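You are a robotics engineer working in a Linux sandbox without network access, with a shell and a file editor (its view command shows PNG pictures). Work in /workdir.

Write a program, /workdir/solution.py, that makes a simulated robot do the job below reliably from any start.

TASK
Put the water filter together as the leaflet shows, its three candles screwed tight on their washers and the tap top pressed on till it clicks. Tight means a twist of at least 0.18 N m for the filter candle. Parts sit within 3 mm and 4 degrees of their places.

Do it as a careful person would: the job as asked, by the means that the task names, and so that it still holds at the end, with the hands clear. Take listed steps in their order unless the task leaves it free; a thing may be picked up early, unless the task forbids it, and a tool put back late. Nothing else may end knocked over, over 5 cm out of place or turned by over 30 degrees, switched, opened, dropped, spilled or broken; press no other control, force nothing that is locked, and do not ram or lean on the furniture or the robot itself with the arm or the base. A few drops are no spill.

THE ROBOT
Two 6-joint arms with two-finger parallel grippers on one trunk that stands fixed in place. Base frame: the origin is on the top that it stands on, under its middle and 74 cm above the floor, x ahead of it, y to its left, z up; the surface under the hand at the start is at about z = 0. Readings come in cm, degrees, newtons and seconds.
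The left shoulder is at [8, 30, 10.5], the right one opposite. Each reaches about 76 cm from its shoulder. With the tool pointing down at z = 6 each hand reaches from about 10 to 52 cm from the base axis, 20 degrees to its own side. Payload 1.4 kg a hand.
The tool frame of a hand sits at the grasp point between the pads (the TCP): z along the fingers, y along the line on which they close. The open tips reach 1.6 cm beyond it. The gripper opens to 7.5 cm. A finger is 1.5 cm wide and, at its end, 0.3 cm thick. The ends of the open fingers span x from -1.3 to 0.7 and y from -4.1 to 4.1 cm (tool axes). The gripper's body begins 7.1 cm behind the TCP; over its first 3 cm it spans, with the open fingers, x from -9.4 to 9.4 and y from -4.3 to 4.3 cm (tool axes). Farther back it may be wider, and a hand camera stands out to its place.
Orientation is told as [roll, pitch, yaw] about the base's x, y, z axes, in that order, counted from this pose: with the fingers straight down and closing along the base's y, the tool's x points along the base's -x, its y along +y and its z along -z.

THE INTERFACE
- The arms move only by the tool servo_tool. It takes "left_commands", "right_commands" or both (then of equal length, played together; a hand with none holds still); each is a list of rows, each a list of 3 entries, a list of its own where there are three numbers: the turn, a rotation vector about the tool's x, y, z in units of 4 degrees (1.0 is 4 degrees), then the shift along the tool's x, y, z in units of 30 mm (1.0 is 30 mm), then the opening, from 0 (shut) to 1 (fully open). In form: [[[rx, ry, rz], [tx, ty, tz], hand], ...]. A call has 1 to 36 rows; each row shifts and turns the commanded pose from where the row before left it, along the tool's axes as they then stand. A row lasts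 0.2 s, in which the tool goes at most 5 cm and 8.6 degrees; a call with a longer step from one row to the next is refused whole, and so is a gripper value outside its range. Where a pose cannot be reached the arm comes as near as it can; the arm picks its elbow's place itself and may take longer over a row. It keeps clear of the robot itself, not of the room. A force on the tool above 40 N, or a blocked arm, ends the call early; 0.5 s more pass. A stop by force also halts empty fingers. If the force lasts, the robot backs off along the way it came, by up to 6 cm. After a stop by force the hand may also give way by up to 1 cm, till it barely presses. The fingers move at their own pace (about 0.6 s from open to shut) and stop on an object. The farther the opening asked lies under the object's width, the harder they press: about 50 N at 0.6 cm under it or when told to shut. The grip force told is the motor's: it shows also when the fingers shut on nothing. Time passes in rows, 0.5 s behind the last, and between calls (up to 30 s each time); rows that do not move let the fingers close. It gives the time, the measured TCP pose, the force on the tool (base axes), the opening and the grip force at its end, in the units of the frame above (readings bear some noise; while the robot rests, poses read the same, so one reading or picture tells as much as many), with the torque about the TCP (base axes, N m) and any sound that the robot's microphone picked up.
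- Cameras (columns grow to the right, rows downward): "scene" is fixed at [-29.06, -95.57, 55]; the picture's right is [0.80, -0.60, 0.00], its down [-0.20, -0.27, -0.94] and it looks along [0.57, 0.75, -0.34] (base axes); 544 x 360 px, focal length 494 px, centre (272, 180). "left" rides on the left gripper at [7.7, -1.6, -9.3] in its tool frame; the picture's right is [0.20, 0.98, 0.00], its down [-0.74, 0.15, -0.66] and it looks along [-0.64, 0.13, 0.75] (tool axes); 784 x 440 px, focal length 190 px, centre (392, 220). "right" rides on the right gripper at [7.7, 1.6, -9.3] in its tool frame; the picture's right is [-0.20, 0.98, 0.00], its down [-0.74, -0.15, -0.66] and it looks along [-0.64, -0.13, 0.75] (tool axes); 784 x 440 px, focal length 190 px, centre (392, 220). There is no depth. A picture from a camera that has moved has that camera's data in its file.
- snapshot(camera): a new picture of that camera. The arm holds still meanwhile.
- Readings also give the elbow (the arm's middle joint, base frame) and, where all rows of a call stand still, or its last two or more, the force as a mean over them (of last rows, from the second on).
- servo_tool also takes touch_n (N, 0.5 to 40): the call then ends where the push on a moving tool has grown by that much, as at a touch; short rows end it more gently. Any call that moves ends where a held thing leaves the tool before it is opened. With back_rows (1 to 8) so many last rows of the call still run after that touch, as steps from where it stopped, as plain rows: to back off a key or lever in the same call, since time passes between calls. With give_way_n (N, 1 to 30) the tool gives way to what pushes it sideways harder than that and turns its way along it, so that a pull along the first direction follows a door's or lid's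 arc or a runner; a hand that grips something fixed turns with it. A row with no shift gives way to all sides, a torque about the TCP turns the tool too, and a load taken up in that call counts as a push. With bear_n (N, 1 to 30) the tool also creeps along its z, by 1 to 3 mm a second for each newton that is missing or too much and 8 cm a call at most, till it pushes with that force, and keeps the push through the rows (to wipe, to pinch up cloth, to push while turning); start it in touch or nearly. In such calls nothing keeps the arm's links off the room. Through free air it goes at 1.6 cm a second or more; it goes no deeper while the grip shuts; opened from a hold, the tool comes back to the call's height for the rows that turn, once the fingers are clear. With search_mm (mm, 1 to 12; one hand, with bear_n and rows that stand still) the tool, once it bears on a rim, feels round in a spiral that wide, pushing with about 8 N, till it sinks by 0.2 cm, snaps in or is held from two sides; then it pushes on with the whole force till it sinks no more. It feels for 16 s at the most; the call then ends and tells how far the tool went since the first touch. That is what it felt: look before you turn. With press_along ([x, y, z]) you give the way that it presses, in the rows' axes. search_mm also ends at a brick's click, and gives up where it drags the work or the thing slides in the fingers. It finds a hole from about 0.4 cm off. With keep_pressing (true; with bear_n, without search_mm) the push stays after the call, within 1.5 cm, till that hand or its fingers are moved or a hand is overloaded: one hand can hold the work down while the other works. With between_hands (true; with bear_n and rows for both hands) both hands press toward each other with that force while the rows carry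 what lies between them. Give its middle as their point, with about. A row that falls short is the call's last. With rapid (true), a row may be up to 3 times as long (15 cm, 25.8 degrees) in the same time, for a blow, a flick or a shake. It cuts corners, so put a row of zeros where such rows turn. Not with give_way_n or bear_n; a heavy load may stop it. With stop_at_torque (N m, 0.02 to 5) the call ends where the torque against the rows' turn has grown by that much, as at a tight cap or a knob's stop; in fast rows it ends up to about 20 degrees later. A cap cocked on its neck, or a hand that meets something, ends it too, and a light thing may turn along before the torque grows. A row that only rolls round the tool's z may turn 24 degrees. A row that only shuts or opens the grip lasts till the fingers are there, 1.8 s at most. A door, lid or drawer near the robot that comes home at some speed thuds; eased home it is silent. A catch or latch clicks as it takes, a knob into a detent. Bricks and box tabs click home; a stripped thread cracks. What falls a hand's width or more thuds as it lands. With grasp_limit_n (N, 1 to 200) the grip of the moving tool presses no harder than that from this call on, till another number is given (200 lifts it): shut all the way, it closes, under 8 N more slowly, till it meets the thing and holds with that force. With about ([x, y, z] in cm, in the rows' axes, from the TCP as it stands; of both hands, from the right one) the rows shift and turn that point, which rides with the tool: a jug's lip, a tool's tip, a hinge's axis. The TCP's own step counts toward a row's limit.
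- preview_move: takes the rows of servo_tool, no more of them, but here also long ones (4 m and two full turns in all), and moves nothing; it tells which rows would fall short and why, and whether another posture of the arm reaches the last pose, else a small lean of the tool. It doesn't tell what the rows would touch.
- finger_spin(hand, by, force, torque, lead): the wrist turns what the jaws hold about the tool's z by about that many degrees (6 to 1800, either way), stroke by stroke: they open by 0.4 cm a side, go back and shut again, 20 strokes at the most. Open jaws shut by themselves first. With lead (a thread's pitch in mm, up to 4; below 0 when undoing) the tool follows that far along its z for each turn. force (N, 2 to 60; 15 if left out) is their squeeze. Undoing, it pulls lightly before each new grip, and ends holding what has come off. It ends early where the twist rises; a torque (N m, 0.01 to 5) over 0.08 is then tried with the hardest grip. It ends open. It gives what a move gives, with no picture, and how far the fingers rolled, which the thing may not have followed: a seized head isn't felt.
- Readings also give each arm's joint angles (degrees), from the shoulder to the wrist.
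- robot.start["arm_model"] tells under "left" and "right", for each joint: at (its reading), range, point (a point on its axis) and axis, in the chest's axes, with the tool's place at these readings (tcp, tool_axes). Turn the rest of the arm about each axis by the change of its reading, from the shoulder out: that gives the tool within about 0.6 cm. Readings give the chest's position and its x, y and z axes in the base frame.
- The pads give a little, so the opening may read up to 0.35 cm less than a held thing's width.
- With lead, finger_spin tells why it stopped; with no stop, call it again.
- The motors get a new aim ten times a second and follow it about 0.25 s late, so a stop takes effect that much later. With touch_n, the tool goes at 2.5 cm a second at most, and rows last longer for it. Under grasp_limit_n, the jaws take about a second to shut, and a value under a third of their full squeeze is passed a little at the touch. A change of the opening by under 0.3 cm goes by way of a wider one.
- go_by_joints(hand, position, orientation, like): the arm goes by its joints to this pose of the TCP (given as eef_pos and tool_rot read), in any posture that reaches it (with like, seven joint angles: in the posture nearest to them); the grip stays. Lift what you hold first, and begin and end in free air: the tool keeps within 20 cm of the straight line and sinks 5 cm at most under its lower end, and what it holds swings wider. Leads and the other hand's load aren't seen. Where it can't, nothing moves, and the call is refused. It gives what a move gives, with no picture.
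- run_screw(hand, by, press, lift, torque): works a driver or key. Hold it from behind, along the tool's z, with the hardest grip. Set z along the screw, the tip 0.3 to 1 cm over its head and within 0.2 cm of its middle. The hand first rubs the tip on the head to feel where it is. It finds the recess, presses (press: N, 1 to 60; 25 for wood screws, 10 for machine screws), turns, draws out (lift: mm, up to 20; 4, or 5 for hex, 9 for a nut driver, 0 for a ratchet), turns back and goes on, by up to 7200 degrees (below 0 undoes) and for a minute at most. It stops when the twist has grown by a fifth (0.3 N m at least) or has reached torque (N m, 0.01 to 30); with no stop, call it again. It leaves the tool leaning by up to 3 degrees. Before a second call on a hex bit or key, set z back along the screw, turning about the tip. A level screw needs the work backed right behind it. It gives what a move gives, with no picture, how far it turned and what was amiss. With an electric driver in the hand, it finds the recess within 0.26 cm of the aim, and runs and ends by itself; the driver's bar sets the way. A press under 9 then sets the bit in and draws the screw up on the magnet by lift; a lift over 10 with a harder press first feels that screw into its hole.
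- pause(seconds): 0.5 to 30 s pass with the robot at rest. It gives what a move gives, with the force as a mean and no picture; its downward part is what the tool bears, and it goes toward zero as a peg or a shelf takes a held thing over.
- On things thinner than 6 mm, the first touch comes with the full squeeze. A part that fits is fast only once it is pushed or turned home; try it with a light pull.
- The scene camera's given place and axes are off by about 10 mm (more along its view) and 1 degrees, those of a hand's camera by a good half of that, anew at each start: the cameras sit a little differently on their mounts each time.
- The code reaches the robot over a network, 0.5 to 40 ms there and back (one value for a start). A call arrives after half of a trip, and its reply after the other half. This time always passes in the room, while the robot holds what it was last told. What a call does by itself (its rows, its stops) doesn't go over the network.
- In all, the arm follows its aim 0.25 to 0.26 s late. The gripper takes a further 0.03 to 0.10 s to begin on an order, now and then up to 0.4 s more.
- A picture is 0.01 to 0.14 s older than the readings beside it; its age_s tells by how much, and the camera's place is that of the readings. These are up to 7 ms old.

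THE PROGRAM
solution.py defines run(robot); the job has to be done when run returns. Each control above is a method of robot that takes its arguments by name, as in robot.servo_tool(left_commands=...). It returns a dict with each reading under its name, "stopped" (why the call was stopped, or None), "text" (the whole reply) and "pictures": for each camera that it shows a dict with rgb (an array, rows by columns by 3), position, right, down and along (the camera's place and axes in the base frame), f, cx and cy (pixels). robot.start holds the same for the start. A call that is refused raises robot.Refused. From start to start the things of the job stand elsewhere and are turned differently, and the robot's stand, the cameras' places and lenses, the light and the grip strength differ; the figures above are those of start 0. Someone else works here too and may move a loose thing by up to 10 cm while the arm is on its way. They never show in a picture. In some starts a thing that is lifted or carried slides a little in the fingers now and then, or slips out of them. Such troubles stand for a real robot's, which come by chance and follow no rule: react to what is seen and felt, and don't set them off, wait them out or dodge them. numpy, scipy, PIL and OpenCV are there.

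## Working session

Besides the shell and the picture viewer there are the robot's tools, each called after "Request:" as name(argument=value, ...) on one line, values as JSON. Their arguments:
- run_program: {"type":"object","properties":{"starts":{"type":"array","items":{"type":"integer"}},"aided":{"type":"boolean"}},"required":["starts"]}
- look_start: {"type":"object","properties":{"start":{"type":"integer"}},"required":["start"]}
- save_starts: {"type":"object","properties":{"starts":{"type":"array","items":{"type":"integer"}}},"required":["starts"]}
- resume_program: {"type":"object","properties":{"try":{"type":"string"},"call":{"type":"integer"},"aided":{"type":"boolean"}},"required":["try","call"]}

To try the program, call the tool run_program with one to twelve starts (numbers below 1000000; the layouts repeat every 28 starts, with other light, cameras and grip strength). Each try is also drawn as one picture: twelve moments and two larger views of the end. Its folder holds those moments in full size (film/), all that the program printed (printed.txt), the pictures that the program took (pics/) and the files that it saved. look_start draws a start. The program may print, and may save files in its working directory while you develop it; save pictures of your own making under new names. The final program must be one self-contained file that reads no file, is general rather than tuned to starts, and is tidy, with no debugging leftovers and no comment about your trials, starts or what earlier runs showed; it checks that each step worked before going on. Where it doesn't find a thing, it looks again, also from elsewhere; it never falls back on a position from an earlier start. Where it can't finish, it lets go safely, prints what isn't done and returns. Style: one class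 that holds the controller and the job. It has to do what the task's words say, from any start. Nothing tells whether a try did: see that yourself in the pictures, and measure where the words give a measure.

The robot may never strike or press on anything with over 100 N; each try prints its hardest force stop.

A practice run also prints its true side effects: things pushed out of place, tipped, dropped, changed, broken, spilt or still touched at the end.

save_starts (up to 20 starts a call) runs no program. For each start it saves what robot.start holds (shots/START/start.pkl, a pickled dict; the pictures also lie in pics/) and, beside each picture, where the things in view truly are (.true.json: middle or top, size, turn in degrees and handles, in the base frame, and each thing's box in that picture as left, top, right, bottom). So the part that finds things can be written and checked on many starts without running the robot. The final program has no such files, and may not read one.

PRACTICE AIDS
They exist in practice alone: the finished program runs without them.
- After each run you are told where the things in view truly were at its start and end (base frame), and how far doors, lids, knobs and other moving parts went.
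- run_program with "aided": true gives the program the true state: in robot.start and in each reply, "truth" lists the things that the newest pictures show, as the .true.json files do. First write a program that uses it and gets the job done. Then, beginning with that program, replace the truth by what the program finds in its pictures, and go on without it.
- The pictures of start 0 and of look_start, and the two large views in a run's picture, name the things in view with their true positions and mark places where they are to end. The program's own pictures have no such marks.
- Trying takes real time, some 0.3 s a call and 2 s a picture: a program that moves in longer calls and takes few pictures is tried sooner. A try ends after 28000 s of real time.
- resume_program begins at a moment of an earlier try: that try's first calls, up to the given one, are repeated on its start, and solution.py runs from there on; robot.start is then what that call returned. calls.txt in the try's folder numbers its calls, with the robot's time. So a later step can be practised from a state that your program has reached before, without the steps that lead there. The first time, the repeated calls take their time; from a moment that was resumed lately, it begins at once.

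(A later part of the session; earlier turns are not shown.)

Request:
run_program(starts=[136,137,138,139,140,141,142,143,144,145,146,147])

```text
start 136: the program ran to its end; ended at 986 s after 631 calls; force stops 0; side effects: none; picture: runs/058_start136/film.png
truly, at the start (base frame, cm): water filter base middle [35.5, 4.2, 8.8], turned -96.0 degrees; candle deck middle [31.9, 35.2, 2.1], turned 94.0 degrees; sealing washer middle [17.1, -2.6, 0.4], turned 98.0 degrees; sealing washer middle [33.4, 20.8, 0.4], turned 166.0 degrees; sealing washer middle [23.4, -10.9, 0.4], turned 124.0 degrees; upper tank middle [54.5, 30.3, 5.6], turned 27.0 degrees; filter lid middle [30.5, -25.5, 1.4], turned -90.0 degrees; strainer cup middle [45.3, -13.1, 1.4], turned -103.0 degrees; filler cap middle [44.2, -24.4, 1.5], turned -1.0 degrees; tap top middle [56.2, 12.1, 1.6], turned 81.0 degrees; filter candle middle [18.2, -18.8, 4.2], turned 4.0 degrees; filter candle middle [14.9, 16.5, 4.2], turned 123.0 degrees; filter candle middle [13.7, 8.4, 4.2], turned 76.0 degrees; idli mould middle [46.5, -42.3, 2.1], turned -110.0 degrees; idli mould middle [30.0, -43.3, 2.1], turned -55.0 degrees; water filter leaflet middle [67.1, -14.5, 13.3], turned -89.0 degrees
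truly, at the end (base frame, cm): water filter base middle [36.3, 6.7, 8.8], turned -116.0 degrees; candle deck middle [37.8, 6.8, 17.4], turned 3.0 degrees; upper tank middle [38.0, 5.9, 22.0], turned -10.0 degrees; filter lid middle [38.0, 5.9, 28.3], turned -56.0 degrees; filler cap middle [37.9, 5.9, 31.5], turned 38.0 degrees; tap top middle [26.9, 11.3, 8.7], turned 66.0 degrees; filter candle middle [34.1, 7.8, 21.4], turned 59.0 degrees; filter candle middle [41.4, 8.2, 21.4], turned 138.0 degrees; idli mould middle [30.0, -43.3, 2.1], turned -55.0 degrees; idli mould middle [27.9, -59.0, 2.1], turned -90.0 degrees; idli mould middle [46.5, -42.3, 2.1], turned -110.0 degrees; steamer hood middle [51.0, -60.0, 8.8], turned -90.0 degrees
Setback: the washer needs another grip.
Setback: the candle does not go in.
Setback: the candle has slipped out of the fingers.
The water filter is put together; its candles are tight at 0.27, 0.44, 0.34 N m.

start 137: the program ran to its end; ended at 940 s after 623 calls; force stops 0; side effects: none; picture: runs/058_start137/film.png
truly, at the start (base frame, cm): water filter base middle [41.6, 5.8, 8.8], turned -94.0 degrees; tap seal middle [59.2, 10.4, 1.3], turned -77.0 degrees; candle deck middle [24.0, 37.2, 2.1], turned -168.0 degrees; sealing washer middle [6.2, -11.3, 0.4], turned -155.0 degrees; sealing washer middle [24.8, -2.6, 0.4], turned 51.0 degrees; sealing washer middle [17.0, -12.5, 0.4], turned -64.0 degrees; upper tank middle [59.8, 31.1, 5.6], turned -128.0 degrees; filter lid middle [30.5, -25.5, 1.4], turned -90.0 degrees; strainer cup middle [35.9, -11.3, 1.4], turned -92.0 degrees; filler cap middle [49.1, -23.9, 1.5], turned -91.0 degrees; tap top middle [22.7, -10.2, 1.6], turned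 -96.0 degrees; filter candle middle [15.9, 21.1, 4.2], turned -129.0 degrees; filter candle middle [33.5, 20.6, 4.2], turned 107.0 degrees; filter candle middle [22.7, 6.4, 4.2], turned -83.0 degrees; idli mould middle [46.5, -42.3, 2.1], turned -110.0 degrees; idli mould middle [30.0, -43.3, 2.1], turned -55.0 degrees
truly, at the end (base frame, cm): water filter base middle [40.6, 8.0, 8.8], turned -116.0 degrees; candle deck middle [42.1, 8.1, 17.4], turned 3.0 degrees; upper tank middle [42.3, 7.2, 22.0], turned -161.0 degrees; filter lid middle [42.3, 7.1, 28.3], turned -59.0 degrees; strainer cup middle [42.3, 7.2, 29.3], turned -81.0 degrees; filler cap middle [42.2, 7.2, 31.5], turned -22.0 degrees; tap top middle [31.2, 12.6, 8.7], turned -80.0 degrees; filter candle middle [38.4, 9.1, 21.4], turned -175.0 degrees; filter candle middle [42.4, 3.1, 21.4], turned 54.0 degrees; filter candle middle [45.7, 9.6, 21.4], turned -87.0 degrees; idli mould middle [30.0, -43.3, 2.1], turned -55.0 degrees; idli mould middle [27.9, -59.0, 2.1], turned -90.0 degrees; steamer hood middle [51.0, -60.0, 8.8], turned -90.0 degrees; idli mould middle [46.5, -42.3, 2.1], turned -110.0 degrees
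Setback: the deck does not go in.
The water filter is put together; its candles are tight at 0.38, 0.41, 0.39 N m.

start 138: the program ran to its end; ended at 920 s after 599 calls; force stops 0; side effects: none; picture: runs/058_start138/film.png
truly, at the start (base frame, cm): water filter base middle [40.4, 14.7, 8.8], turned -88.0 degrees; candle deck middle [31.3, 45.4, 2.1], turned -92.0 degrees; sealing washer middle [19.7, 1.2, 0.4], turned -141.0 degrees; sealing washer middle [17.5, 10.0, 0.4], turned -56.0 degrees; sealing washer middle [18.3, 19.3, 0.4], turned -92.0 degrees; upper tank middle [55.2, 42.8, 5.6], turned 146.0 degrees; filter lid middle [31.8, -14.9, 1.4], turned -93.0 degrees; strainer cup middle [46.8, -1.6, 1.4], turned 83.0 degrees; filler cap middle [48.4, -13.5, 1.5], turned -81.0 degrees; tap top middle [13.0, -7.0, 1.6], turned -9.0 degrees; filter candle middle [16.6, 27.5, 4.2], turned 33.0 degrees; filter candle middle [37.1, 29.6, 4.2], turned -107.0 degrees; filter candle middle [6.9, 6.7, 4.2], turned -175.0 degrees; idli mould middle [46.5, -32.3, 2.1], turned -110.0 degrees; idli mould middle [30.0, -33.3, 2.1], turned -55.0 degrees; steamer hood middle [51.0, -50.0, 8.8], turned -90.0 degrees
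truly, at the end (base frame, cm): water filter base middle [32.3, 18.5, 8.8], turned -104.0 degrees; candle deck middle [33.5, 17.4, 17.4], turned 135.0 degrees; upper tank middle [34.1, 18.1, 22.0], turned 96.0 degrees; filter lid middle [34.1, 18.0, 28.3], turned -67.0 degrees; strainer cup middle [34.2, 18.0, 29.3], turned 44.0 degrees; filler cap middle [34.2, 18.0, 31.5], turned -104.0 degrees; tap top middle [22.3, 21.1, 8.7], turned 64.0 degrees; filter candle middle [37.0, 21.0, 21.4], turned -76.0 degrees; idli mould middle [27.9, -49.0, 2.1], turned -90.0 degrees; idli mould middle [30.0, -33.3, 2.1], turned -55.0 degrees; steamer hood middle [51.0, -50.0, 8.8], turned -90.0 degrees; steamer dish middle [37.5, -66.0, 7.9], turned -90.0 degrees; idli mould middle [46.5, -32.3, 2.1], turned -110.0 degrees; peg block middle [23.2, -71.0, 0.8], turned -90.0 degrees
The water filter is put together; its candles are tight at 0.38, 0.37, 0.35 N m.

start 139: the program ran to its end; ended at 887 s after 579 calls; force stops 0; side effects: none; picture: runs/058_start139/film.png
truly, at the start (base frame, cm): water filter base middle [39.7, 5.0, 8.8], turned -90.0 degrees; tap seal middle [54.8, -27.9, 1.3], turned 21.0 degrees; candle deck middle [31.3, 33.9, 2.1], turned -83.0 degrees; sealing washer middle [13.4, 18.8, 0.4], turned 50.0 degrees; sealing washer middle [21.3, 15.8, 0.4], turned 134.0 degrees; sealing washer middle [30.5, -8.4, 0.4], turned -122.0 degrees; upper tank middle [56.3, 29.7, 5.6], turned 150.0 degrees; filter lid middle [30.5, -25.5, 1.4], turned -90.0 degrees; strainer cup middle [42.5, -10.6, 1.4], turned -109.0 degrees; filler cap middle [45.9, -23.4, 1.5], turned 72.0 degrees; tap top middle [20.5, -3.7, 1.6], turned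 -168.0 degrees; filter candle middle [23.0, 4.4, 4.2], turned 78.0 degrees; filter candle middle [18.7, -10.9, 4.2], turned 176.0 degrees; filter candle middle [35.2, 19.2, 4.2], turned 117.0 degrees; idli mould middle [46.5, -42.3, 2.1], turned -110.0 degrees; idli mould middle [30.0, -43.3, 2.1], turned -55.0 degrees
truly, at the end (base frame, cm): water filter base middle [39.5, 5.7, 8.8], turned -96.0 degrees; candle deck middle [42.2, 5.5, 17.4], turned -96.0 degrees; upper tank middle [41.3, 5.6, 22.0], turned 114.0 degrees; filter lid middle [41.4, 5.5, 28.3], turned -65.0 degrees; strainer cup middle [41.4, 5.6, 29.3], turned -123.0 degrees; filler cap middle [41.3, 5.6, 31.5], turned 108.0 degrees; tap top middle [29.2, 6.8, 8.7], turned -86.0 degrees; idli mould middle [30.0, -43.3, 2.1], turned -55.0 degrees; idli mould middle [27.9, -59.0, 2.1], turned -90.0 degrees; idli mould middle [46.5, -42.3, 2.1], turned -110.0 degrees; steamer hood middle [51.0, -60.0, 8.8], turned -90.0 degrees; post knob middle [23.0, -72.0, 1.1], turned -90.0 degrees
Setback: the right hand did not arrive (out of reach).
The water filter is put together; its candles are tight at 0.35, 0.32, 0.35 N m.

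start 140: the program ran to its end; ended at 834 s after 544 calls; force stops 0; side effects: none; picture: runs/058_start140/film.png
truly, at the start (base frame, cm): water filter base middle [39.7, 5.0, 8.8], turned -90.0 degrees; candle deck middle [33.4, 37.1, 2.1], turned 26.0 degrees; sealing washer middle [31.2, -11.0, 0.4], turned 179.0 degrees; sealing washer middle [11.5, 5.6, 0.4], turned 3.0 degrees; sealing washer middle [15.1, -2.4, 0.4], turned -176.0 degrees; upper tank middle [58.7, 30.9, 5.6], turned -97.0 degrees; filter lid middle [30.5, -25.5, 1.4], turned -90.0 degrees; strainer cup middle [47.4, -11.7, 1.4], turned 20.0 degrees; filler cap middle [46.6, -24.1, 1.5], turned -148.0 degrees; tap top middle [20.7, -4.2, 1.6], turned 163.0 degrees; filter candle middle [26.1, 19.4, 4.2], turned -81.0 degrees; filter candle middle [21.0, 8.3, 4.2], turned -37.0 degrees; filter candle middle [12.6, -11.6, 4.2], turned 104.0 degrees; idli mould middle [46.5, -42.3, 2.1], turned -110.0 degrees; idli mould middle [30.0, -43.3, 2.1], turned -55.0 degrees; water filter leaflet middle [66.9, -19.4, 13.3], turned -89.0 degrees
truly, at the end (base frame, cm): water filter base middle [39.6, 5.1, 8.8], turned -91.0 degrees; candle deck middle [41.0, 5.9, 17.4], turned 29.0 degrees; upper tank middle [41.5, 5.0, 22.0], turned -134.0 degrees; filter lid middle [41.5, 5.0, 28.3], turned -62.0 degrees; strainer cup middle [41.5, 5.0, 29.3], turned -10.0 degrees; filler cap middle [41.5, 4.9, 31.5], turned -115.0 degrees; tap top middle [29.2, 5.3, 8.7], turned -153.0 degrees; filter candle middle [37.2, 5.2, 21.4], turned -136.0 degrees; filter candle middle [43.6, 8.7, 21.4], turned -2.0 degrees; idli mould middle [30.0, -43.3, 2.1], turned -55.0 degrees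; idli mould middle [27.9, -59.0, 2.1], turned -90.0 degrees; idli mould middle [46.5, -42.3, 2.1], turned -110.0 degrees; steamer hood middle [51.0, -60.0, 8.8], turned -90.0 degrees
The water filter is put together; its candles are tight at 0.33, 0.30, 0.32 N m.

start 141: the program ran to its end; ended at 858 s after 579 calls; force stops 0; side effects: none; picture: runs/058_start141/film.png
truly, at the start (base frame, cm): water filter base middle [36.8, 40.2, 8.8], turned -87.0 degrees; tap seal middle [19.7, 51.1, 1.3], turned 103.0 degrees; candle deck middle [31.7, 70.6, 2.1], turned -82.0 degrees; sealing washer middle [17.6, 22.4, 0.4], turned 89.0 degrees; sealing washer middle [35.4, 55.9, 0.4], turned -24.0 degrees; sealing washer middle [18.1, 38.3, 0.4], turned -37.0 degrees; upper tank middle [59.3, 60.7, 5.6], turned -94.0 degrees; filter lid middle [21.6, 9.6, 1.4], turned -90.0 degrees; strainer cup middle [40.2, 19.4, 1.4], turned 16.0 degrees; filler cap middle [42.5, 7.9, 1.5], turned 91.0 degrees; tap top middle [17.2, 32.0, 1.6], turned 13.0 degrees; filter candle middle [8.0, 60.9, 4.2], turned -34.0 degrees; filter candle middle [24.8, 23.4, 4.2], turned 168.0 degrees; filter candle middle [5.1, 45.1, 4.2], turned 18.0 degrees; idli mould middle [22.9, -24.0, 2.1], turned -90.0 degrees; steamer dish middle [32.5, -41.0, 7.9], turned -90.0 degrees
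truly, at the end (base frame, cm): water filter base middle [35.6, 40.8, 8.8], turned -102.0 degrees; candle deck middle [38.3, 40.2, 17.4], turned -102.0 degrees; upper tank middle [37.4, 40.5, 22.0], turned -105.0 degrees; filter lid middle [37.4, 40.5, 28.3], turned -16.0 degrees; strainer cup middle [37.4, 40.5, 29.3], turned 47.0 degrees; filler cap middle [37.4, 40.5, 31.5], turned 137.0 degrees; filter candle middle [38.7, 36.4, 21.4], turned 142.0 degrees; filter candle middle [33.3, 41.3, 21.4], turned -120.0 degrees; steamer dish middle [32.5, -41.0, 7.9], turned -90.0 degrees; idli middle [29.0, -58.7, 1.5], turned -90.0 degrees; idli mould middle [22.9, -24.0, 2.1], turned -90.0 degrees; steamer hood middle [46.0, -25.0, 8.8], turned -90.0 degrees; idli middle [36.8, -58.7, 1.5], turned -90.0 degrees; idli middle [29.0, -66.5, 1.5], turned -90.0 degrees; steel platter middle [29.0, -66.5, 0.6], turned -90.0 degrees
Setback: the washer is not where it was.
Setback: the candle has slipped out of the fingers.
Setback: the lid has slipped out of the fingers.
The water filter is put together; its candles are tight at 0.30, 0.48, 0.40 N m.

start 142: the program ran to its end; ended at 806 s after 549 calls; force stops 0; side effects: none; picture: runs/058_start142/film.png
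truly, at the start (base frame, cm): water filter base middle [40.8, 13.5, 8.8], turned -90.0 degrees; candle deck middle [25.6, 45.6, 2.1], turned 52.0 degrees; sealing washer middle [24.2, 12.3, 0.4], turned -87.0 degrees; sealing washer middle [20.4, 6.1, 0.4], turned 11.0 degrees; sealing washer middle [24.4, 26.7, 0.4], turned -73.0 degrees; upper tank middle [59.9, 35.5, 5.6], turned -86.0 degrees; filter lid middle [32.1, -13.1, 1.4], turned -89.0 degrees; strainer cup middle [49.3, -2.4, 1.4], turned -85.0 degrees; filler cap middle [49.1, -13.1, 1.5], turned -97.0 degrees; tap top middle [41.4, -0.1, 1.6], turned -86.0 degrees; filter candle middle [13.2, 11.4, 4.2], turned 79.0 degrees; filter candle middle [33.5, 28.0, 4.2], turned -104.0 degrees; filter candle middle [12.7, -10.0, 4.2], turned -61.0 degrees; idli mould middle [46.5, -32.3, 2.1], turned -110.0 degrees; idli mould middle [30.0, -33.3, 2.1], turned -55.0 degrees; steamer hood middle [51.0, -50.0, 8.8], turned -90.0 degrees
truly, at the end (base frame, cm): water filter base middle [40.6, 14.6, 8.8], turned -99.0 degrees; candle deck middle [42.1, 15.1, 17.4], turned 21.0 degrees; upper tank middle [42.5, 14.3, 22.0], turned -106.0 degrees; filter lid middle [42.5, 14.3, 28.3], turned -59.0 degrees; strainer cup middle [42.6, 14.3, 29.3], turned -115.0 degrees; filler cap middle [42.6, 14.2, 31.5], turned -91.0 degrees; tap top middle [30.3, 16.1, 8.7], turned -119.0 degrees; filter candle middle [38.2, 15.0, 21.4], turned 67.0 degrees; filter candle middle [43.9, 10.3, 21.4], turned -156.0 degrees; filter candle middle [45.0, 17.5, 21.4], turned -19.0 degrees; idli mould middle [30.0, -33.3, 2.1], turned -55.0 degrees; post knob middle [23.0, -62.0, 1.1], turned -90.0 degrees; steamer hood middle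 [51.0, -50.0, 8.8], turned -90.0 degrees; idli mould middle [46.5, -32.3, 2.1], turned -110.0 degrees; steamer dish middle [37.5, -66.0, 7.9], turned -90.0 degrees; peg block middle [23.2, -71.0, 0.8], turned -90.0 degrees
The water filter is put together; its candles are tight at 0.42, 0.37, 0.29 N m.

start 143: the program ran to its end; ended at 900 s after 610 calls; force stops 0; side effects: none; picture: runs/058_start143/film.png
truly, at the start (base frame, cm): water filter base middle [39.1, 12.3, 8.8], turned -88.0 degrees; candle deck middle [29.5, 44.6, 2.1], turned -114.0 degrees; sealing washer middle [19.9, 17.1, 0.4], turned -174.0 degrees; sealing washer middle [30.1, -13.9, 0.4], turned -74.0 degrees; sealing washer middle [31.2, -4.8, 0.4], turned -76.0 degrees; upper tank middle [60.8, 35.2, 5.6], turned 74.0 degrees; filter lid middle [18.0, -12.9, 1.4], turned 90.0 degrees; strainer cup middle [49.1, -4.2, 1.4], turned -11.0 degrees; filler cap middle [50.8, -16.7, 1.5], turned -82.0 degrees; tap top middle [13.0, 1.1, 1.6], turned 110.0 degrees; filter candle middle [11.6, 14.9, 4.2], turned -104.0 degrees; filter candle middle [31.3, 26.9, 4.2], turned -102.0 degrees; filter candle middle [19.0, 25.4, 4.2], turned -122.0 degrees; idli mould middle [46.5, -32.3, 2.1], turned -110.0 degrees; idli mould middle [30.0, -33.3, 2.1], turned -55.0 degrees; steamer hood middle [51.0, -50.0, 8.8], turned -90.0 degrees
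truly, at the end (base frame, cm): water filter base middle [38.4, 14.4, 8.8], turned -107.0 degrees; candle deck middle [39.5, 13.3, 17.4], turned 133.0 degrees; upper tank middle [40.1, 13.9, 22.0], turned 35.0 degrees; filter lid middle [40.1, 14.0, 28.3], turned 140.0 degrees; strainer cup middle [40.2, 13.9, 29.3], turned -54.0 degrees; filler cap middle [40.3, 14.0, 31.5], turned -74.0 degrees; tap top middle [28.5, 17.4, 8.7], turned 158.0 degrees; idli mould middle [27.9, -49.0, 2.1], turned -90.0 degrees; idli mould middle [30.0, -33.3, 2.1], turned -55.0 degrees; steamer hood middle [51.0, -50.0, 8.8], turned -90.0 degrees; steamer dish middle [37.5, -66.0, 7.9], turned -90.0 degrees; idli mould middle [46.5, -32.3, 2.1], turned -110.0 degrees; peg block middle [23.2, -71.0, 0.8], turned -90.0 degrees
Setback: the tap top does not click.
Setback: the tap top does not click.
The water filter is put together; its candles are tight at 0.30, 0.32, 0.45 N m.

start 144: the program ran to its end; ended at 866 s after 557 calls; force stops 0; side effects: none; picture: runs/058_start144/film.png
truly, at the start (base frame, cm): water filter base middle [39.7, 25.0, 8.8], turned -90.0 degrees; tap seal middle [30.5, 9.9, 1.3], turned 160.0 degrees; candle deck middle [37.4, 56.2, 2.1], turned -91.0 degrees; sealing washer middle [27.9, 38.8, 0.4], turned 52.0 degrees; sealing washer middle [24.9, 9.5, 0.4], turned -76.0 degrees; sealing washer middle [20.8, 18.5, 0.4], turned -124.0 degrees; upper tank middle [64.3, 42.8, 5.6], turned 68.0 degrees; filter lid middle [30.8, -4.7, 1.4], turned -89.0 degrees; strainer cup middle [47.8, 6.9, 1.4], turned -115.0 degrees; filler cap middle [47.1, -6.7, 1.5], turned -108.0 degrees; tap top middle [14.5, 23.3, 1.6],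 turned 125.0 degrees; filter candle middle [16.5, 6.1, 4.2], turned 138.0 degrees; filter candle middle [38.3, 42.4, 4.2], turned -21.0 degrees; filter candle middle [13.4, 48.3, 4.2], turned -111.0 degrees; idli mould middle [46.5, -22.3, 2.1], turned -110.0 degrees; steamer hood middle [51.0, -40.0, 8.8], turned -90.0 degrees
truly, at the end (base frame, cm): water filter base middle [38.5, 27.3, 8.8], turned -109.0 degrees; candle deck middle [41.1, 26.4, 17.4], turned -110.0 degrees; upper tank middle [40.3, 26.8, 22.0], turned 55.0 degrees; filter lid middle [40.3, 26.8, 28.3], turned -39.0 degrees; strainer cup middle [40.3, 26.8, 29.3], turned -102.0 degrees; filler cap middle [40.3, 26.7, 31.5], turned -73.0 degrees; filter candle middle [43.4, 29.4, 21.4], turned 169.0 degrees; filter candle middle [41.0, 22.5, 21.4], turned -91.0 degrees; filter candle middle [36.3, 28.1, 21.4], turned 125.0 degrees; idli mould middle [27.9, -39.0, 2.1], turned -90.0 degrees; post knob middle [23.0, -52.0, 1.1], turned -90.0 degrees; peg block middle [23.2, -61.0, 0.8], turned -90.0 degrees; steamer hood middle [51.0, -40.0, 8.8], turned -90.0 degrees; steamer dish middle [37.5, -56.0, 7.9], turned -90.0 degrees; idli mould middle [30.0, -23.3, 2.1], turned -55.0 degrees
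Setback: the tap top is not where it was.
The water filter is put together; its candles are tight at 0.42, 0.33, 0.32 N m.

start 145: the program ran to its end; ended at 834 s after 550 calls; force stops 0; side effects: none; picture: runs/058_start145/film.png
truly, at the start (base frame, cm): water filter base middle [37.8, 4.8, 8.8], turned -89.0 degrees; tap seal middle [34.4, -10.9, 1.3], turned 87.0 degrees; candle deck middle [32.3, 35.5, 2.1], turned -88.0 degrees; sealing washer middle [14.3, 13.7, 0.4], turned -107.0 degrees; sealing washer middle [24.0, -10.9, 0.4], turned 160.0 degrees; upper tank middle [55.3, 27.3, 5.6], turned -44.0 degrees; filter lid middle [30.5, -25.5, 1.4], turned -90.0 degrees; strainer cup middle [43.0, -10.8, 1.4], turned 174.0 degrees; filler cap middle [46.3, -23.5, 1.5], turned 126.0 degrees; tap top middle [9.9, -0.2, 1.6], turned -7.0 degrees; filter candle middle [36.5, 20.0, 4.2], turned -7.0 degrees; filter candle middle [16.3, -3.6, 4.2], turned -4.0 degrees; filter candle middle [17.0, 25.0, 4.2], turned 87.0 degrees; idli mould middle [46.5, -42.3, 2.1], turned -110.0 degrees; idli mould middle [30.0, -43.3, 2.1], turned -55.0 degrees; water filter leaflet middle [67.0, -14.2, 13.3], turned -91.0 degrees
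truly, at the end (base frame, cm): water filter base middle [37.6, 5.2, 8.8], turned -95.0 degrees; candle deck middle [40.3, 5.0, 17.4], turned -95.0 degrees; upper tank middle [39.4, 5.0, 22.0], turned -82.0 degrees; filter lid middle [39.5, 5.0, 28.3], turned -65.0 degrees; strainer cup middle [39.4, 5.0, 29.3], turned 127.0 degrees; filler cap middle [39.4, 5.0, 31.5], turned 162.0 degrees; tap top middle [27.2, 6.1, 8.7], turned 52.0 degrees; filter candle middle [41.1, 1.3, 21.4], turned -48.0 degrees; filter candle middle [41.8, 8.5, 21.4], turned 16.0 degrees; filter candle middle [35.2, 5.5, 21.4], turned 11.0 degrees; idli mould middle [30.0, -43.3, 2.1], turned -55.0 degrees; idli mould middle [27.9, -59.0, 2.1], turned -90.0 degrees; idli mould middle [46.5, -42.3, 2.1], turned -110.0 degrees; steamer hood middle [51.0, -60.0, 8.8], turned -90.0 degrees
The water filter is put together; its candles are tight at 0.27, 0.31, 0.35 N m.

start 146: the program ran to its end; ended at 1134 s after 700 calls; force stops 0; side effects: none; picture: runs/058_start146/film.png
truly, at the start (base frame, cm): water filter base middle [39.7, 5.0, 8.8], turned -90.0 degrees; candle deck middle [26.0, 34.8, 2.1], turned 169.0 degrees; sealing washer middle [33.0, -12.3, 0.4], turned -128.0 degrees; sealing washer middle [24.4, 2.8, 0.4], turned -93.0 degrees; upper tank middle [51.5, 27.9, 5.6], turned 43.0 degrees; filter lid middle [30.5, -25.5, 1.4], turned -90.0 degrees; strainer cup middle [49.4, -10.1, 1.4], turned 6.0 degrees; filler cap middle [47.3, -26.5, 1.5], turned 116.0 degrees; filter candle middle [29.5, 19.1, 4.2], turned 61.0 degrees; filter candle middle [17.0, 8.7, 4.2], turned -106.0 degrees; filter candle middle [18.2, 17.1, 4.2], turned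 -61.0 degrees; idli mould middle [46.5, -42.3, 2.1], turned -110.0 degrees; idli mould middle [30.0, -43.3, 2.1], turned -55.0 degrees; water filter leaflet middle [66.4, -13.4, 13.3], turned -90.0 degrees; steamer hood middle [51.0, -60.0, 8.8], turned -90.0 degrees; idli mould middle [27.9, -59.0, 2.1], turned -90.0 degrees
truly, at the end (base frame, cm): water filter base middle [39.6, 5.4, 8.8], turned -94.0 degrees; candle deck middle [41.1, 6.1, 17.4], turned 26.0 degrees; sealing washer middle [43.8, 8.8, 16.8], turned -117.0 degrees; upper tank middle [41.4, 5.2, 22.0], turned 7.0 degrees; filter lid middle [41.4, 5.2, 28.3], turned -64.0 degrees; strainer cup middle [24.2, -5.6, 1.4], turned 35.0 degrees; filler cap middle [47.3, -26.5, 1.5], turned 116.0 degrees; filter candle middle [43.3, 1.5, 21.4], turned 4.0 degrees; filter candle middle [43.8, 8.8, 21.4], turned -48.0 degrees; filter candle middle [37.3, 5.6, 21.4], turned -160.0 degrees; idli mould middle [30.0, -43.3, 2.1], turned -55.0 degrees; idli mould middle [27.9, -59.0, 2.1], turned -90.0 degrees; idli mould middle [46.5, -42.3, 2.1], turned -110.0 degrees; steamer hood middle [51.0, -60.0, 8.8], turned -90.0 degrees; post knob middle [23.0, -72.0, 1.1], turned -90.0 degrees
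Setback: the right hand was held up.
Setback: the strainer does not go in.
Setback: there is no room to set the strainer down.
Setback: the strainer does not go in.
Setback: there is no room to set the strainer down.
Setback: the strainer does not go in.
Setback: there is no room to set the strainer down.
Setback: there is no room to set the strainer down.
Setback: the strainer does not go in.
Setback: there is no room to set the strainer down.
Setback: there is no room to set the strainer down.
Not fitted: strainer, cap (there is no room to set the strainer down).
Setback: there is no room to set the strainer down.
Setback: there is no room to set the strainer down.
Setback: there is no room to set the strainer down.
Setback: there is no room to set the strainer down.
Setback: there is no room to set the strainer down.
Setback: there is no room to set the strainer down.
Setback: there is no room to set the strainer down.
Setback: there is no room to set the strainer down.

start 147: the program ran to its end; ended at 846 s after 562 calls; force stops 0; side effects: none; picture: runs/058_start147/film.png
truly, at the start (base frame, cm): water filter base middle [39.7, 5.0, 8.8], turned -90.0 degrees; tap seal middle [54.2, -5.7, 1.3], turned -69.0 degrees; candle deck middle [32.3, 35.9, 2.1], turned -96.0 degrees; sealing washer middle [34.6, 19.6, 0.4], turned 80.0 degrees; sealing washer middle [29.5, -12.0, 0.4], turned 99.0 degrees; sealing washer middle [14.4, -13.5, 0.4], turned 125.0 degrees; upper tank middle [53.0, 24.7, 5.6], turned -5.0 degrees; filter lid middle [30.5, -25.5, 1.4], turned -90.0 degrees; strainer cup middle [40.9, -9.8, 1.4], turned -88.0 degrees; filler cap middle [47.5, -25.4, 1.5], turned -62.0 degrees; tap top middle [54.8,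 11.4, 1.6], turned -179.0 degrees; filter candle middle [18.2, 6.2, 4.2], turned 41.0 degrees; filter candle middle [25.1, 20.9, 4.2], turned -149.0 degrees; filter candle middle [9.9, 1.1, 4.2], turned 124.0 degrees; idli mould middle [46.5, -42.3, 2.1], turned -110.0 degrees; idli mould middle [30.0, -43.3, 2.1], turned -55.0 degrees
truly, at the end (base frame, cm): water filter base middle [39.4, 6.2, 8.8], turned -101.0 degrees; candle deck middle [40.6, 5.2, 17.4], turned 138.0 degrees; upper tank middle [41.2, 5.8, 22.0], turned -39.0 degrees; filter lid middle [41.2, 5.7, 28.3], turned -62.0 degrees; strainer cup middle [41.2, 5.7, 29.3], turned -100.0 degrees; filler cap middle [41.2, 5.7, 31.5], turned -28.0 degrees; tap top middle [29.2, 8.2, 8.7], turned -159.0 degrees; filter candle middle [37.0, 6.7, 21.4], turned 168.0 degrees; idli mould middle [30.0, -43.3, 2.1], turned -55.0 degrees; idli mould middle [27.9, -59.0, 2.1], turned -90.0 degrees; idli mould middle [46.5, -42.3, 2.1], turned -110.0 degrees; steamer hood middle [51.0, -60.0, 8.8], turned -90.0 degrees; post knob middle [23.0, -72.0, 1.1], turned -90.0 degrees
The water filter is put together; its candles are tight at 0.33, 0.38, 0.42 N m.
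```

```bash
cd /workdir && cmp solution.py /tmp/final_v4.py; ls runs/058_start146 runs/058_start146/film; ls runs/058_start146/pics | wc -l; tail -150 runs/058_start146/calls.txt | cut -c1-160 | head -20; cat src/g_planning.py
```

```text
runs/058_start146:
calls.txt
film
film.png
pics
printed.txt
solution.py

runs/058_start146/film:
00_0s.png
01_42s.png
02_83s.png
03_127s.png
04_187s.png
05_273s.png
06_342s.png
07_480s.png
08_663s.png
09_822s.png
10_969s.png
11_1134s.png
396
551 864.1 s servo_tool
552 869.0 s servo_tool
553 869.0 s snapshot
554 870.1 s servo_tool
555 870.1 s snapshot
556 871.1 s servo_tool
557 871.8 s servo_tool
558 872.5 s servo_tool
559 874.2 s servo_tool
560 879.1 s servo_tool
561 884.1 s servo_tool
562 884.1 s snapshot
563 885.8 s servo_tool
564 885.8 s snapshot
565 889.6 s servo_tool
566 889.6 s snapshot
567 891.1 s servo_tool
568 891.1 s snapshot
569 892.3 s servo_tool
570 892.3 s snapshot

    # ------------------------------------------------------------ choosing grips

    def ease(self, hand, part, hold, tools, rises):
        """How freely the hand can hold the part with each tool pose, raised by these heights (below 0: not at all)."""
        ease = np.full(len(tools), 2.0)
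        for up in rises:
            i = np.flatnonzero(ease > 0)
            q = self.joints_for(hand, shift(0, 0, up) @ tools[i])
            i, q = i[joint_margin(q) > 1], q[joint_margin(q) > 1]
            before, ease = ease[i], np.full(len(ease), -1.0)
            if len(i):
                ease[i] = np.minimum(before, self.clearance(hand, q, hold.width + hold.play, ignore=[part], fine=1.4))
        away = (heading(tools[:, :2, 1]) - heading(tools[:, :2, 3] - shoulder(hand)[:2, 3]) + 90) % 360 - 180
        comfort = 1 - (abs(away) / 150) ** 1.5 - abs(lean(tools) - 14) / 100
        return np.where(ease > 0, ease * (0.6 + 0.4 * comfort) * (1 - abs(tools[:, 2, 1])), -1)

    def grip_eases(self, hand, part, T, rises, leaning=False):
        """The ease for each stance, tilt and yaw of the grip, with the part at T.

        Only a part that has fallen over is held with the fingers leaning back.
        """
        hold = HOLDS[part.kind]
        ways = stances(hold, leaning)
        way, tilts, yaws = grid(np.arange(len(ways)), TILTS, YAWS).T
        tools = squared(T) @ turn(2, yaws) @ grip_pose(hold, tilts, *ways[way.astype(int)].T)
        tried = ((tilts >= 0) | lies(self.pose(part))) & (tools[:, 2, 2] < -0.2) & (abs(tools[:, 2, 1]) < 0.35)
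        eases = np.full(len(tools), -1.0)
        eases[tried] = self.ease(hand, part, hold, tools[tried], rises)
        return eases.reshape(-1, len(TILTS), len(YAWS))

    def pick_eases(self, hand, part):
        T = self.pose(part)
        return self.grip_eases(hand, part, T, self.rises(part, part.parent), not part.parent and stands(T))

    def rises(self, part, on):
        """The least and the greatest height at which a part is held over the part it goes on (None: the table)."""
        return [0, 4] if on is None else [0.3, 10.5 if part.kind == "tank" else SEATS[part.kind].entry + 2]

    def best_grip(self, hand, part, picks, places, turned=None):
        """The easiest way to take a part and to set it down, given the ease of each."""
        both = np.minimum(picks[..., None], places[:, :, None]) + 0.2 * (picks[..., None] + places[:, :, None])
        if turned is not None:
            both[:, :, abs((YAWS - YAWS[:, None] - turned + 60) % 120 - 60) > 5] = -9
        way, tilt, pick, _ = np.unravel_index(both.argmax(), both.shape)
        hold, ease = HOLDS[part.kind], min(both.max() / 1.4, picks[way, tilt, pick] + 0.2)
        side, roll = stances(hold, True)[way]
        grip, square = (turn(2, YAWS[pick]) @ grip_pose(hold, TILTS[tilt], side, r) for r in (roll, 0))
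        return Record(hand=hand, part=part, ease=ease, hold=hold, grip=grip, square=square)

    def side_plan(self, part):
        """The easiest grip across the middle of a part that lies, or that stands on its head and is to lie."""
        T, hold = self.pose(part), SIDE_HOLDS[part.kind]
        tilts, yaws, skews = (grid(TILTS, heading(T[:2, 2]) + np.array([0, 180]), np.linspace(-1, 1, 9) * hold.skew)
                              if lies(T) else grid(TILTS, YAWS, [0])).T
        tools, square = (shift(*middle(part.kind, T)[:2], 0) @ turn(2, yaws + skew) @ grip_pose(hold, tilts)
                         for skew in (skews, 0))
        worth = 1 - abs(tilts - 10) / 150 - abs(skews) / 80 if lies(T) else np.minimum(abs(tilts) / 32, 1) ** 2
        eases = np.array([self.ease(hand, part, hold, tools, self.rises(part, None)) * worth for hand in SIDES])
        hand, best = np.unravel_index(eases.argmax(), eases.shape)
        return Record(hand=list(SIDES)[hand], part=part, ease=eases.max(), hold=hold, spot=None,
                      grip=inv(squared(T)) @ tools[best], square=inv(squared(T)) @ square[best])

    def lying_seat(self, hand, part):
        """A place and a direction to lay the held part in, from which it can be taken to its seat.

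        Where the hand cannot tilt far enough, the part is let go at a slant, from which it tips over.
        """
        kind, (x, _, z), best = part.kind, part.pose[:3, 2], (0.2, None)
        level, seat = np.degrees(np.arctan(-z / x)), self.next_seat(kind)
        flat, slanted = (on_table(kind, tool_pose(YAWS[::2], tilt) @ part.pose)
                         for tilt in (level, np.clip(level, -34, 30)))
        places = self.supposing(part, flat[0], lambda: {h: self.seat_eases(h, part, seat) for h in SIDES})

        def onward():
            return max(0.25, *(self.best_grip(h, part, self.pick_eases(h, part), places[h]).ease for h in SIDES))
        for spot in shift(*self.free_spots(part)[:40].T, 0):
            eases = self.ease(hand, part, self.arms[hand].hold, spot @ slanted @ inv(part.pose), self.rises(part, None))
            for i in np.flatnonzero(eases > best[0]):
                worth = min(eases[i], self.supposing(part, spot @ flat[i], onward))
                if worth > best[0]:
                    best = worth, Record(on=None, pose=spot @ slanted[i], rest=spot @ flat[i])
            if best[0] > 1:
                break
        return best[1]

    def seat_eases(self, hand, part, seat):
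        """Like grip_eases at the seat, where a canted part makes up for a hand that is tilted too little."""
        upright = self.grip_eases(hand, part, self.seat_pose(seat), self.rises(part, seat.on))
        eases = upright.copy()
        for steps in range(1, SEATS[part.kind].cant // 4 + 1):
            eases[:, :-steps] = np.maximum(eases[:, :-steps], upright[:, steps:] * cant_worth(part.kind, 4 * steps))
        return eases

    def direct_plan(self, part, seat):
        turned = heading(self.seat_pose(seat)[:2, 0]) - heading(self.pose(part)[:2, 0]) if part.kind == "deck" else None
        plans = [self.best_grip(hand, part, self.pick_eases(hand, part), self.seat_eases(hand, part, seat), turned)
                 for hand in SIDES]
        return max(plans, key=lambda plan: plan.ease + 0.3 * (plan.hand == "left" and plan.ease > 0.9))

    def free_spots(self, part):
        """Places on the table with room round them for the part, the best first."""
        room = distance_transform_edt((self.clutter == 0) & (TABLE[..., 1] < self.wall) & (TABLE[..., 0] > 14))
        for other in self.parts:
            for x, y, _, radius, *_ in solids(other.kind, other.pose) if other is not part and not other.parent else []:
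                room = np.minimum(room, norm(TABLE - (x, y), axis=-1) - radius)
        room = room[::3, ::3] - max(SOLIDS[part.kind][0, 3], bounding_ball(part.kind)[0][2])
        spots, room = TABLE[::3, ::3][room > 2.5], room[room > 2.5]
        way = norm(spots - self.pose(part)[:2, 3], axis=1) + 2 * abs(norm(spots - [6, 30], axis=1) - 40)
        return spots[np.argsort(way / 10 - np.minimum(room, 6))]

    def supposing(self, part, T, question):
        """The answer to the question if the part rested on the table at this pose."""
        before, (part.parent, part.pose) = (part.parent, part.pose), (None, T)
        answer = question()
        part.parent, part.pose = before
        return answer

    def relay_plan(self, part, worth):
        """A way to stand the part at another spot, for which the function tells how much that is worth."""
        picks, best = {hand: self.pick_eases(hand, part) for hand in SIDES}, Record(ease=-9)
        hands = [hand for hand in SIDES if picks[hand].max() > 0]
        for spot in self.free_spots(part)[:60] if hands else []:
            plan = max((self.best_grip(hand, part, picks[hand], self.grip_eases(
                hand, part, shift(*spot, 0), self.rises(part, None))) for hand in hands), key=lambda plan: plan.ease)
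            if plan.ease > best.ease + 0.05:
                plan.ease, plan.spot = min(plan.ease, self.supposing(part, shift(*spot, 0), worth)), spot
                best = max(best, plan, key=lambda plan: plan.ease)
            if best.ease > 1.2:
                break
        return best

    def drag_plan(self, worth):
        """A way to slide the filter by its tap, to a pose of which the function tells how much it is worth.

        It follows the tap like a trailer: lengthwise it slides, sideways it swings about its far edge.
        """
        base, (tilts, yaws) = self.all_of("base")[0], grid(TILTS[TILTS >= 0], YAWS).T
        grips = shift(*TAP) @ turn(2, yaws) @ grip_pose(TAP_HOLD, tilts)
        eases = {hand: self.ease(hand, None, TAP_HOLD, base.pose @ grips, [0, 4]) for hand in SIDES}
        hand, best = max(SIDES, key=lambda hand: eases[hand].max()), Record(ease=-9)
        grip, riders = grips[eases[hand].argmax()], [part for part in self.parts if part.parent]
        edge = shift(SOLIDS["base"][0, 3], 0, 0)

        def onward():
            return min(self.ease(hand, None, TAP_HOLD, base.pose @ grip[None], [0, 4])[0], worth())
        for push, swing in grid([0, -4, 4, -7, 7], [0, 12, -12, 24, -24]):
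            swung = base.pose @ edge @ turn(2, swing) @ inv(edge)
            goal = swung @ shift(push, 0, 0)
            cost = norm((goal - base.pose)[:2, 3]) / 50
            most = min(eases[hand].max(), 1.0) - cost
            if most <= best.ease:
                continue
            q = self.joints_for(hand, np.array(between(base.pose, swung, 1, 3) + between(swung, goal, 1, 3)) @ grip)
            free = self.clearance(hand, q, load=(base, inv(grip)), ignore=riders)
            if (free > np.minimum(0.1 * np.arange(1, len(q) + 1), 0.4)).all():
                ease = min(self.supposing(base, goal, onward) - cost, most)
                if ease > best.ease:
                    best = Record(hand=hand, part=base, ease=ease, grip=grip, swung=swung, goal=goal)
        return best

    def easing_move(self, part, seat):
        """The best move that makes a part easier to fit: of the part itself, or of another that is in the way."""
        def access():
            sideways = [] if stands(self.pose(part)) else [self.side_plan(part).ease]
            return max([self.pick_eases(hand, part).max() for hand in SIDES] + sideways)
        moves, now = [self.relay_plan(part, lambda: self.direct_plan(part, seat).ease)], access()
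        if not stands(self.pose(part)) and moves[0].ease < 0.7:
            moves.append(self.side_plan(part))
        for other in self.parts if now < 0.8 else []:
            if (other is not part and not other.parent and other.kind != "base"
                    and self.supposing(other, shift(-99, 0, 0), access) > now + 0.4):
                moves.append(self.relay_plan(other, access))
        if max(now, *(move.ease for move in moves)) < 0.2:
            moves.append(self.drag_plan(access))
        return max(moves, key=lambda move: move.ease)

    def turn_seat(self, hand, part, seat):
        """Turns and cants the seat the way that suits the hand that holds the part; gives the ease of that."""
        yaws, cants = grid(np.arange(0, 360, 120 if part.kind == "deck" and seat.on else 5),
                           np.arange(0, SEATS[part.kind].cant + 1 if seat.on else 1, 4)).T
        toward = turn(2, heading(part.pose[1, :2]) - 90) @ shift(0, 0, SEATS[part.kind].entry)
        raised = shift(0, 0, SOLIDS[part.kind][:, 3].max() * np.sin(cants * DEG))
        poses = shift(*seat.place) @ turn(2, yaws) @ toward @ raised @ turn(1, -cants) @ inv(toward)
        tools = self.pose(seat.on) @ poses @ inv(part.pose)
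        ease = self.ease(hand, part, self.arms[hand].hold, tools, self.rises(part, seat.on))
        best = (ease * cant_worth(part.kind, cants)).argmax()
        seat.pose, seat.rest = poses[best], shift(*seat.place) @ turn(2, yaws[best])
        return ease.max()
```

View /workdir/runs/058_start146/film.png

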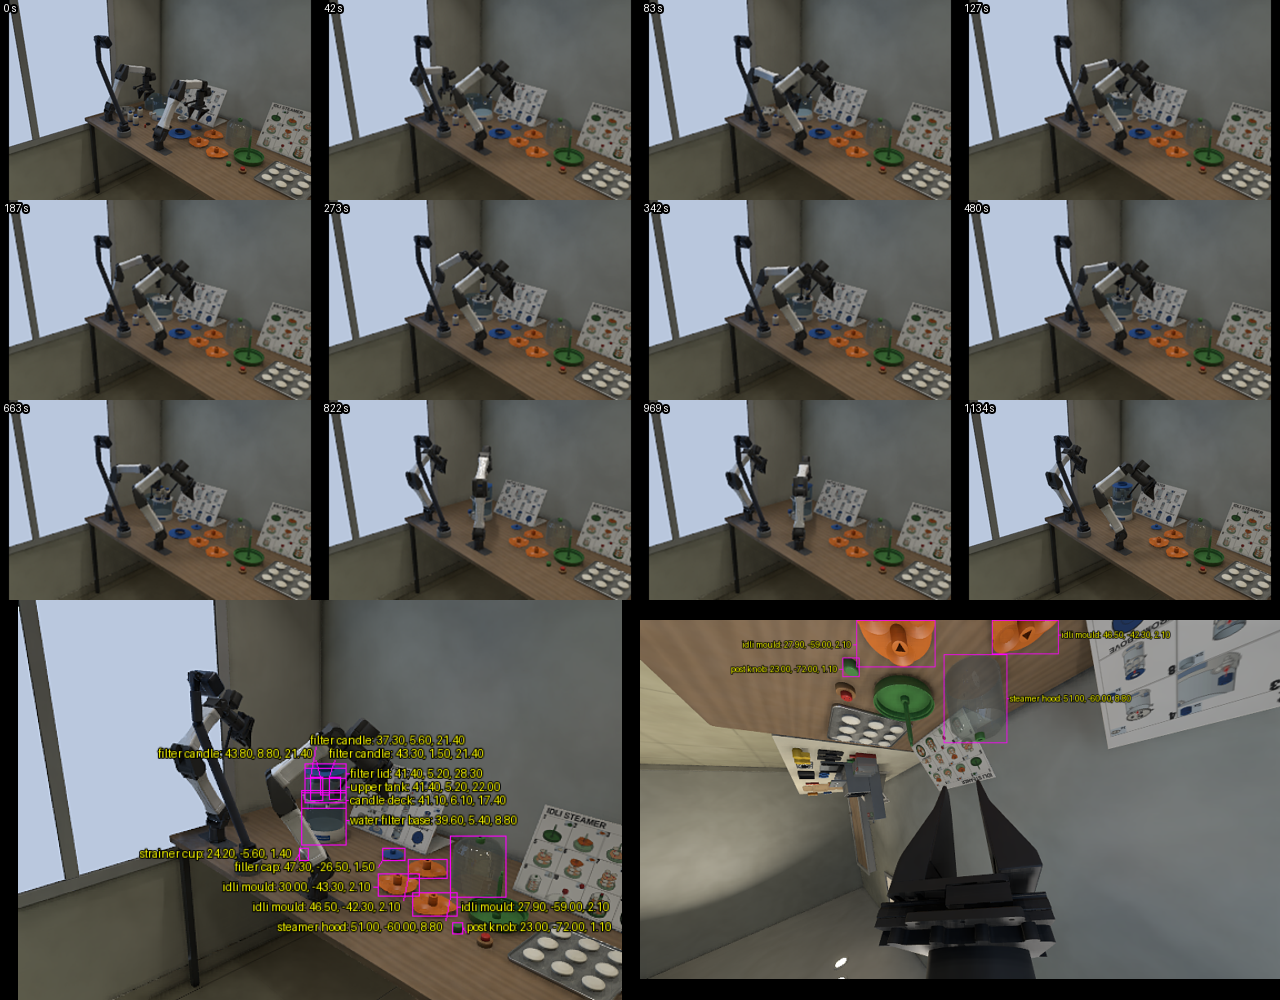

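```bash
cd /workdir && ls runs/058_start146/pics | grep png | tail -75 | tr '\n' ' '; cat dev/sheet.py; cat dev/x6.py; cat dev/harness.py | head -80
```

```text
522_left.png 526_left.png 529_left.png 531_left.png 537_left.png 539_left.png 542_left.png 544_left.png 550_left.png 552_left.png 554_left.png 559_left.png 562_right.png 564_right.png 566_right.png 571_right.png 574_right.png 576_right.png 578_right.png 585_right.png 587_right.png 594_right.png 596_right.png 604_right.png 606_right.png 613_right.png 615_right.png 617_right.png 619_right.png 621_right.png 625_right.png 627_right.png 632_right.png 634_right.png 640_right.png 642_right.png 649_right.png 651_right.png 653_right.png 655_right.png 657_right.png 665_right.png 667_right.png 672_right.png 674_right.png 679_right.png 681_right.png 686_right.png 688_right.png 690_right.png 692_right.png 695_right.png 697_right.png 701_right.png 703_right.png 708_right.png 710_right.png 714_right.png 716_right.png 720_right.png 722_right.png 725_right.png 727_right.png 729_right.png 731_right.png 733_right.png 735_right.png 737_right.png 739_right.png 741_right.png 743_right.png 745_right.png 747_right.png 752_right.png 754_right.png import pickle,sys,cv2,numpy as np
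def sheet(ims,out,cols=2,sc=1.0):
    ims=[cv2.resize(i,None,fx=sc,fy=sc,interpolation=cv2.INTER_CUBIC if sc>1 else cv2.INTER_AREA) for i in ims]
    H=max(i.shape[0] for i in ims);W=max(i.shape[1] for i in ims)
    ims=[cv2.copyMakeBorder(i,0,H-i.shape[0],0,W-i.shape[1],0) for i in ims]
    while len(ims)%cols: ims.append(np.zeros_like(ims[0]))
    cv2.imwrite(out,np.vstack([np.hstack(ims[i:i+cols]) for i in range(0,len(ims),cols)]))
if __name__=='__main__':
    L=pickle.load(open(sys.argv[1],'rb')); idx=[int(a) for a in sys.argv[2].split(',')]
    ims=[]
    for i in idx:
        im=cv2.convertScaleAbs(L[i]['pic']['rgb'][:,:,::-1].copy(),alpha=1.3); cv2.putText(im,f"{i} {L[i]['tag']}",(5,430),0,.7,(0,255,255),2); ims.append(im)
    sheet(ims,sys.argv[3] if len(sys.argv)>3 else 'v/a.png',2,1.2)
@guarded
def run(robot,box):
    job=Dev(Recorder(robot));box.append(job)
    job.assemble()


# ---- development harness
import pickle, os, time, traceback, copy
class Recorder:
    def __init__(s, robot, n=0):
        s.r = robot; s.start = robot.start; s.Refused = robot.Refused; s.n = n; s.log = []; s.last={}; s.hands=None
        s.log.append(('start', None, s.strip(robot.start)))
    def watch(s, r):
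        if 'left_eef_pos' in r: s.hands=(r['left_eef_pos'],r['right_eef_pos'])
        for t in r.get('truth',[]):
            if t['name'] in NAMES and t['tilt']>20 and (t['name'],round(t['centre'][0]),round(t['centre'][1])) not in s.last:
                s.last[t['name'],round(t['centre'][0]),round(t['centre'][1])]=1;say(s.n,'TIPPED',t)
            if t['name'] in NAMES and COUNTS[NAMES[t['name']]]==1:
                old=s.last.get(t['name']);s.last[t['name']]=t
                if old and old['foot_top_z'][0]<.1 and t['foot_top_z'][0]<.1 and norm(np.subtract(old['centre'],t['centre']))>1: say(s.n,'MOVED',t['name'],old['centre'],t['centre'],old['yaw'],t['yaw'],t['tilt'],s.hands)
    def strip(s, r):
        r = dict(r); r['pictures'] = {k: {a: b for a, b in p.items() if a != 'rgb'} for k, p in r.get('pictures', {}).items()}
        return r
    def __getattr__(s, name):
        def call(**kw):
            s.n += 1; r = getattr(s.r, name)(**kw); s.log.append((name, kw, s.strip(r)))
            if 'leant' in r['text']: say(s.n,'LEANT',[l for l in r['text'].split(chr(10)) if 'leant' in l])
            if r.get('heard') or r['stopped']: say(s.n,name,'HEARD',r.get('heard'),'STOPPED',r['stopped'])
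            s.watch(r)
            return r
        return call
def state(job): return {**{k: v for k, v in vars(job).items() if k not in ('robot', 'room')},'sightings':[Record(hand=s.hand,q=s.q,round=s.round) for s in job.sightings]}
NAMES={'water filter base':'base','tap seal':'seal','tap top':'tap top','candle deck':'deck','sealing washer':'washer','upper tank':'tank','filter lid':'lid','strainer cup':'strainer','filler cap':'cap','filter candle':'candle'}
def true_pose(t):
    k=NAMES[t['name']];c=np.array(t['centre'],float);c[2]=t['foot_top_z'][0]
    if k=='base': return shift(*c)@turn(2,t['yaw']+90)@shift(1.79,0,0)
    if k=='deck': return shift(*c)@turn(2,t['yaw']+90)@shift(-.8,0,0)
    return shift(*c)
np.set_printoptions(linewidth=200,suppress=True,precision=2)
def truth_of(job,part):
    ts=[t for t in job.robot.log[-1][2].get('truth',[]) if NAMES.get(t['name'])==part.kind]
    return min(ts,key=lambda t:norm(true_pose(t)[:3,3]-job.pose(part)[:3,3]),default=None)
def fs(f): return 'none' if f is None else f'n{f.count} sh{f.share:.2f} col{f.colours:.2f} sur{f.surprise:.0f}{f" m{f.marks}:{f.marks_share:.2f}" if f.marks>3 else ""} {"ok" if f.good else "BAD"}'
def draw(job,view,sc=2):
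    im=cv2.resize(cv2.convertScaleAbs(view.rgb[:,:,::-1]*(1-.3*(view.free[...,None]==0)),alpha=1.3),None,fx=sc,fy=sc,interpolation=cv2.INTER_CUBIC)
    C=job.pose(job.arms[view.hand].camera)
    for p in job.parts:
        e=expected_edges(view,C,p.kind,job.pose(p),job.scene(p))
        if e is None: continue
        u=project(view,apply(inv(C)@job.pose(p),e.points));off,ok=edge_offsets(view,u,e,2)
        for a,o,g in zip(u,off,ok): cv2.circle(im,tuple(int(b) for b in ((a+.5)*sc-.5).round()),1,(0,255,0) if g and abs(o)<.8 else (0,255,255) if g else (0,0,255),-1)
    return im
import collections
RECENT=collections.deque(maxlen=3)
def say(*a):
    open('notes.txt','a').write(' '.join(str(x) for x in a)+'\n')
def sounds(job):
    return job.reply.get('heard','')
class Dev(FilterAssembly):
    pictures=True
    def note(s,*a):
        try: s.note2(*a)
        except Exception: say('NOTE FAILED',traceback.format_exc(limit=-1))
    def note2(s,what,*a):
        n=s.robot.n
        if what=='look':
            hand,view=a
            say(n,'look',hand,'; '.join(p.kind+' '+fs(f) for p in s.parts for f in [view.fits.get(p.at)] if f and (not f.good or p.parent==hand or norm(s.pose(p)[:3,3]-s.pose(hand)[:3,3])<14)))
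            if s.pictures: cv2.imwrite(f'o{n:04d}.jpg',draw(s,view))
        elif what=='swing':
            hand,part,yaw=a;t=truth_of(s,part);b=truth_of(s,part.parent)
            say(n,'swing',round(yaw),s.reply[hand+'_torque'][2],s.reply[hand+'_contact_force'],t and (t['yaw'],t['foot_top_z'][0],t['tilt']),b and (b['yaw'],b['tilt']))
        elif what=='shut':
            hand,part=a;say(n,'shut',s.reply[hand+'_finger_gap'],s.reply[hand+'_grip_force'],s.reply[hand+'_contact_force'],'tip',round(apply(s.pose(hand),finger_pieces(2)[0])[:,2].min()-s.pose(part)[2,3],2),[(t['centre'],t['tilt']) for t in [truth_of(s,part)] if t])
        elif what in('hover','lower','seated'):
            hand,part,seat=a[:3];e=s.off_seat(part,seat);t,b=truth_of(s,part),seat.on and truth_of(s,seat.on)
            M,J=s.relative(part,seat.on);sg=np.sqrt(np.diag(J@s.covariance@J.T))
            tr=None
            if t and b:
                U=min([true_pose(b)@turn(2,a) for a in (0,120,240)],key=lambda U:norm(U[:2,0]-s.pose(seat.on)[:2,0])) if seat.on.kind in PERIODS else shift(*true_pose(b)[:3,3])@turn(2,heading(s.pose(seat.on)[:2,0]))
                tr=(inv(U@seat.pose)@true_pose(t))[:3,3]
            say(n,what,part.kind,'est',e[:3],(e[3:]/DEG).round(1),'sig',sg[:3],'true',tr,t and t['tilt'],b and b['tilt'],'F',s.reply[hand+'_contact_force'],*[round(x,2) for x in a[3:]])
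        elif what=='study':
            p,v,fits,m=a;t=truth_of(s,p);b=m.argmin();names=['up','down']+[str(y) for y in range(0,360,15)];W=rests(p.kind)[:,:3,2]
```

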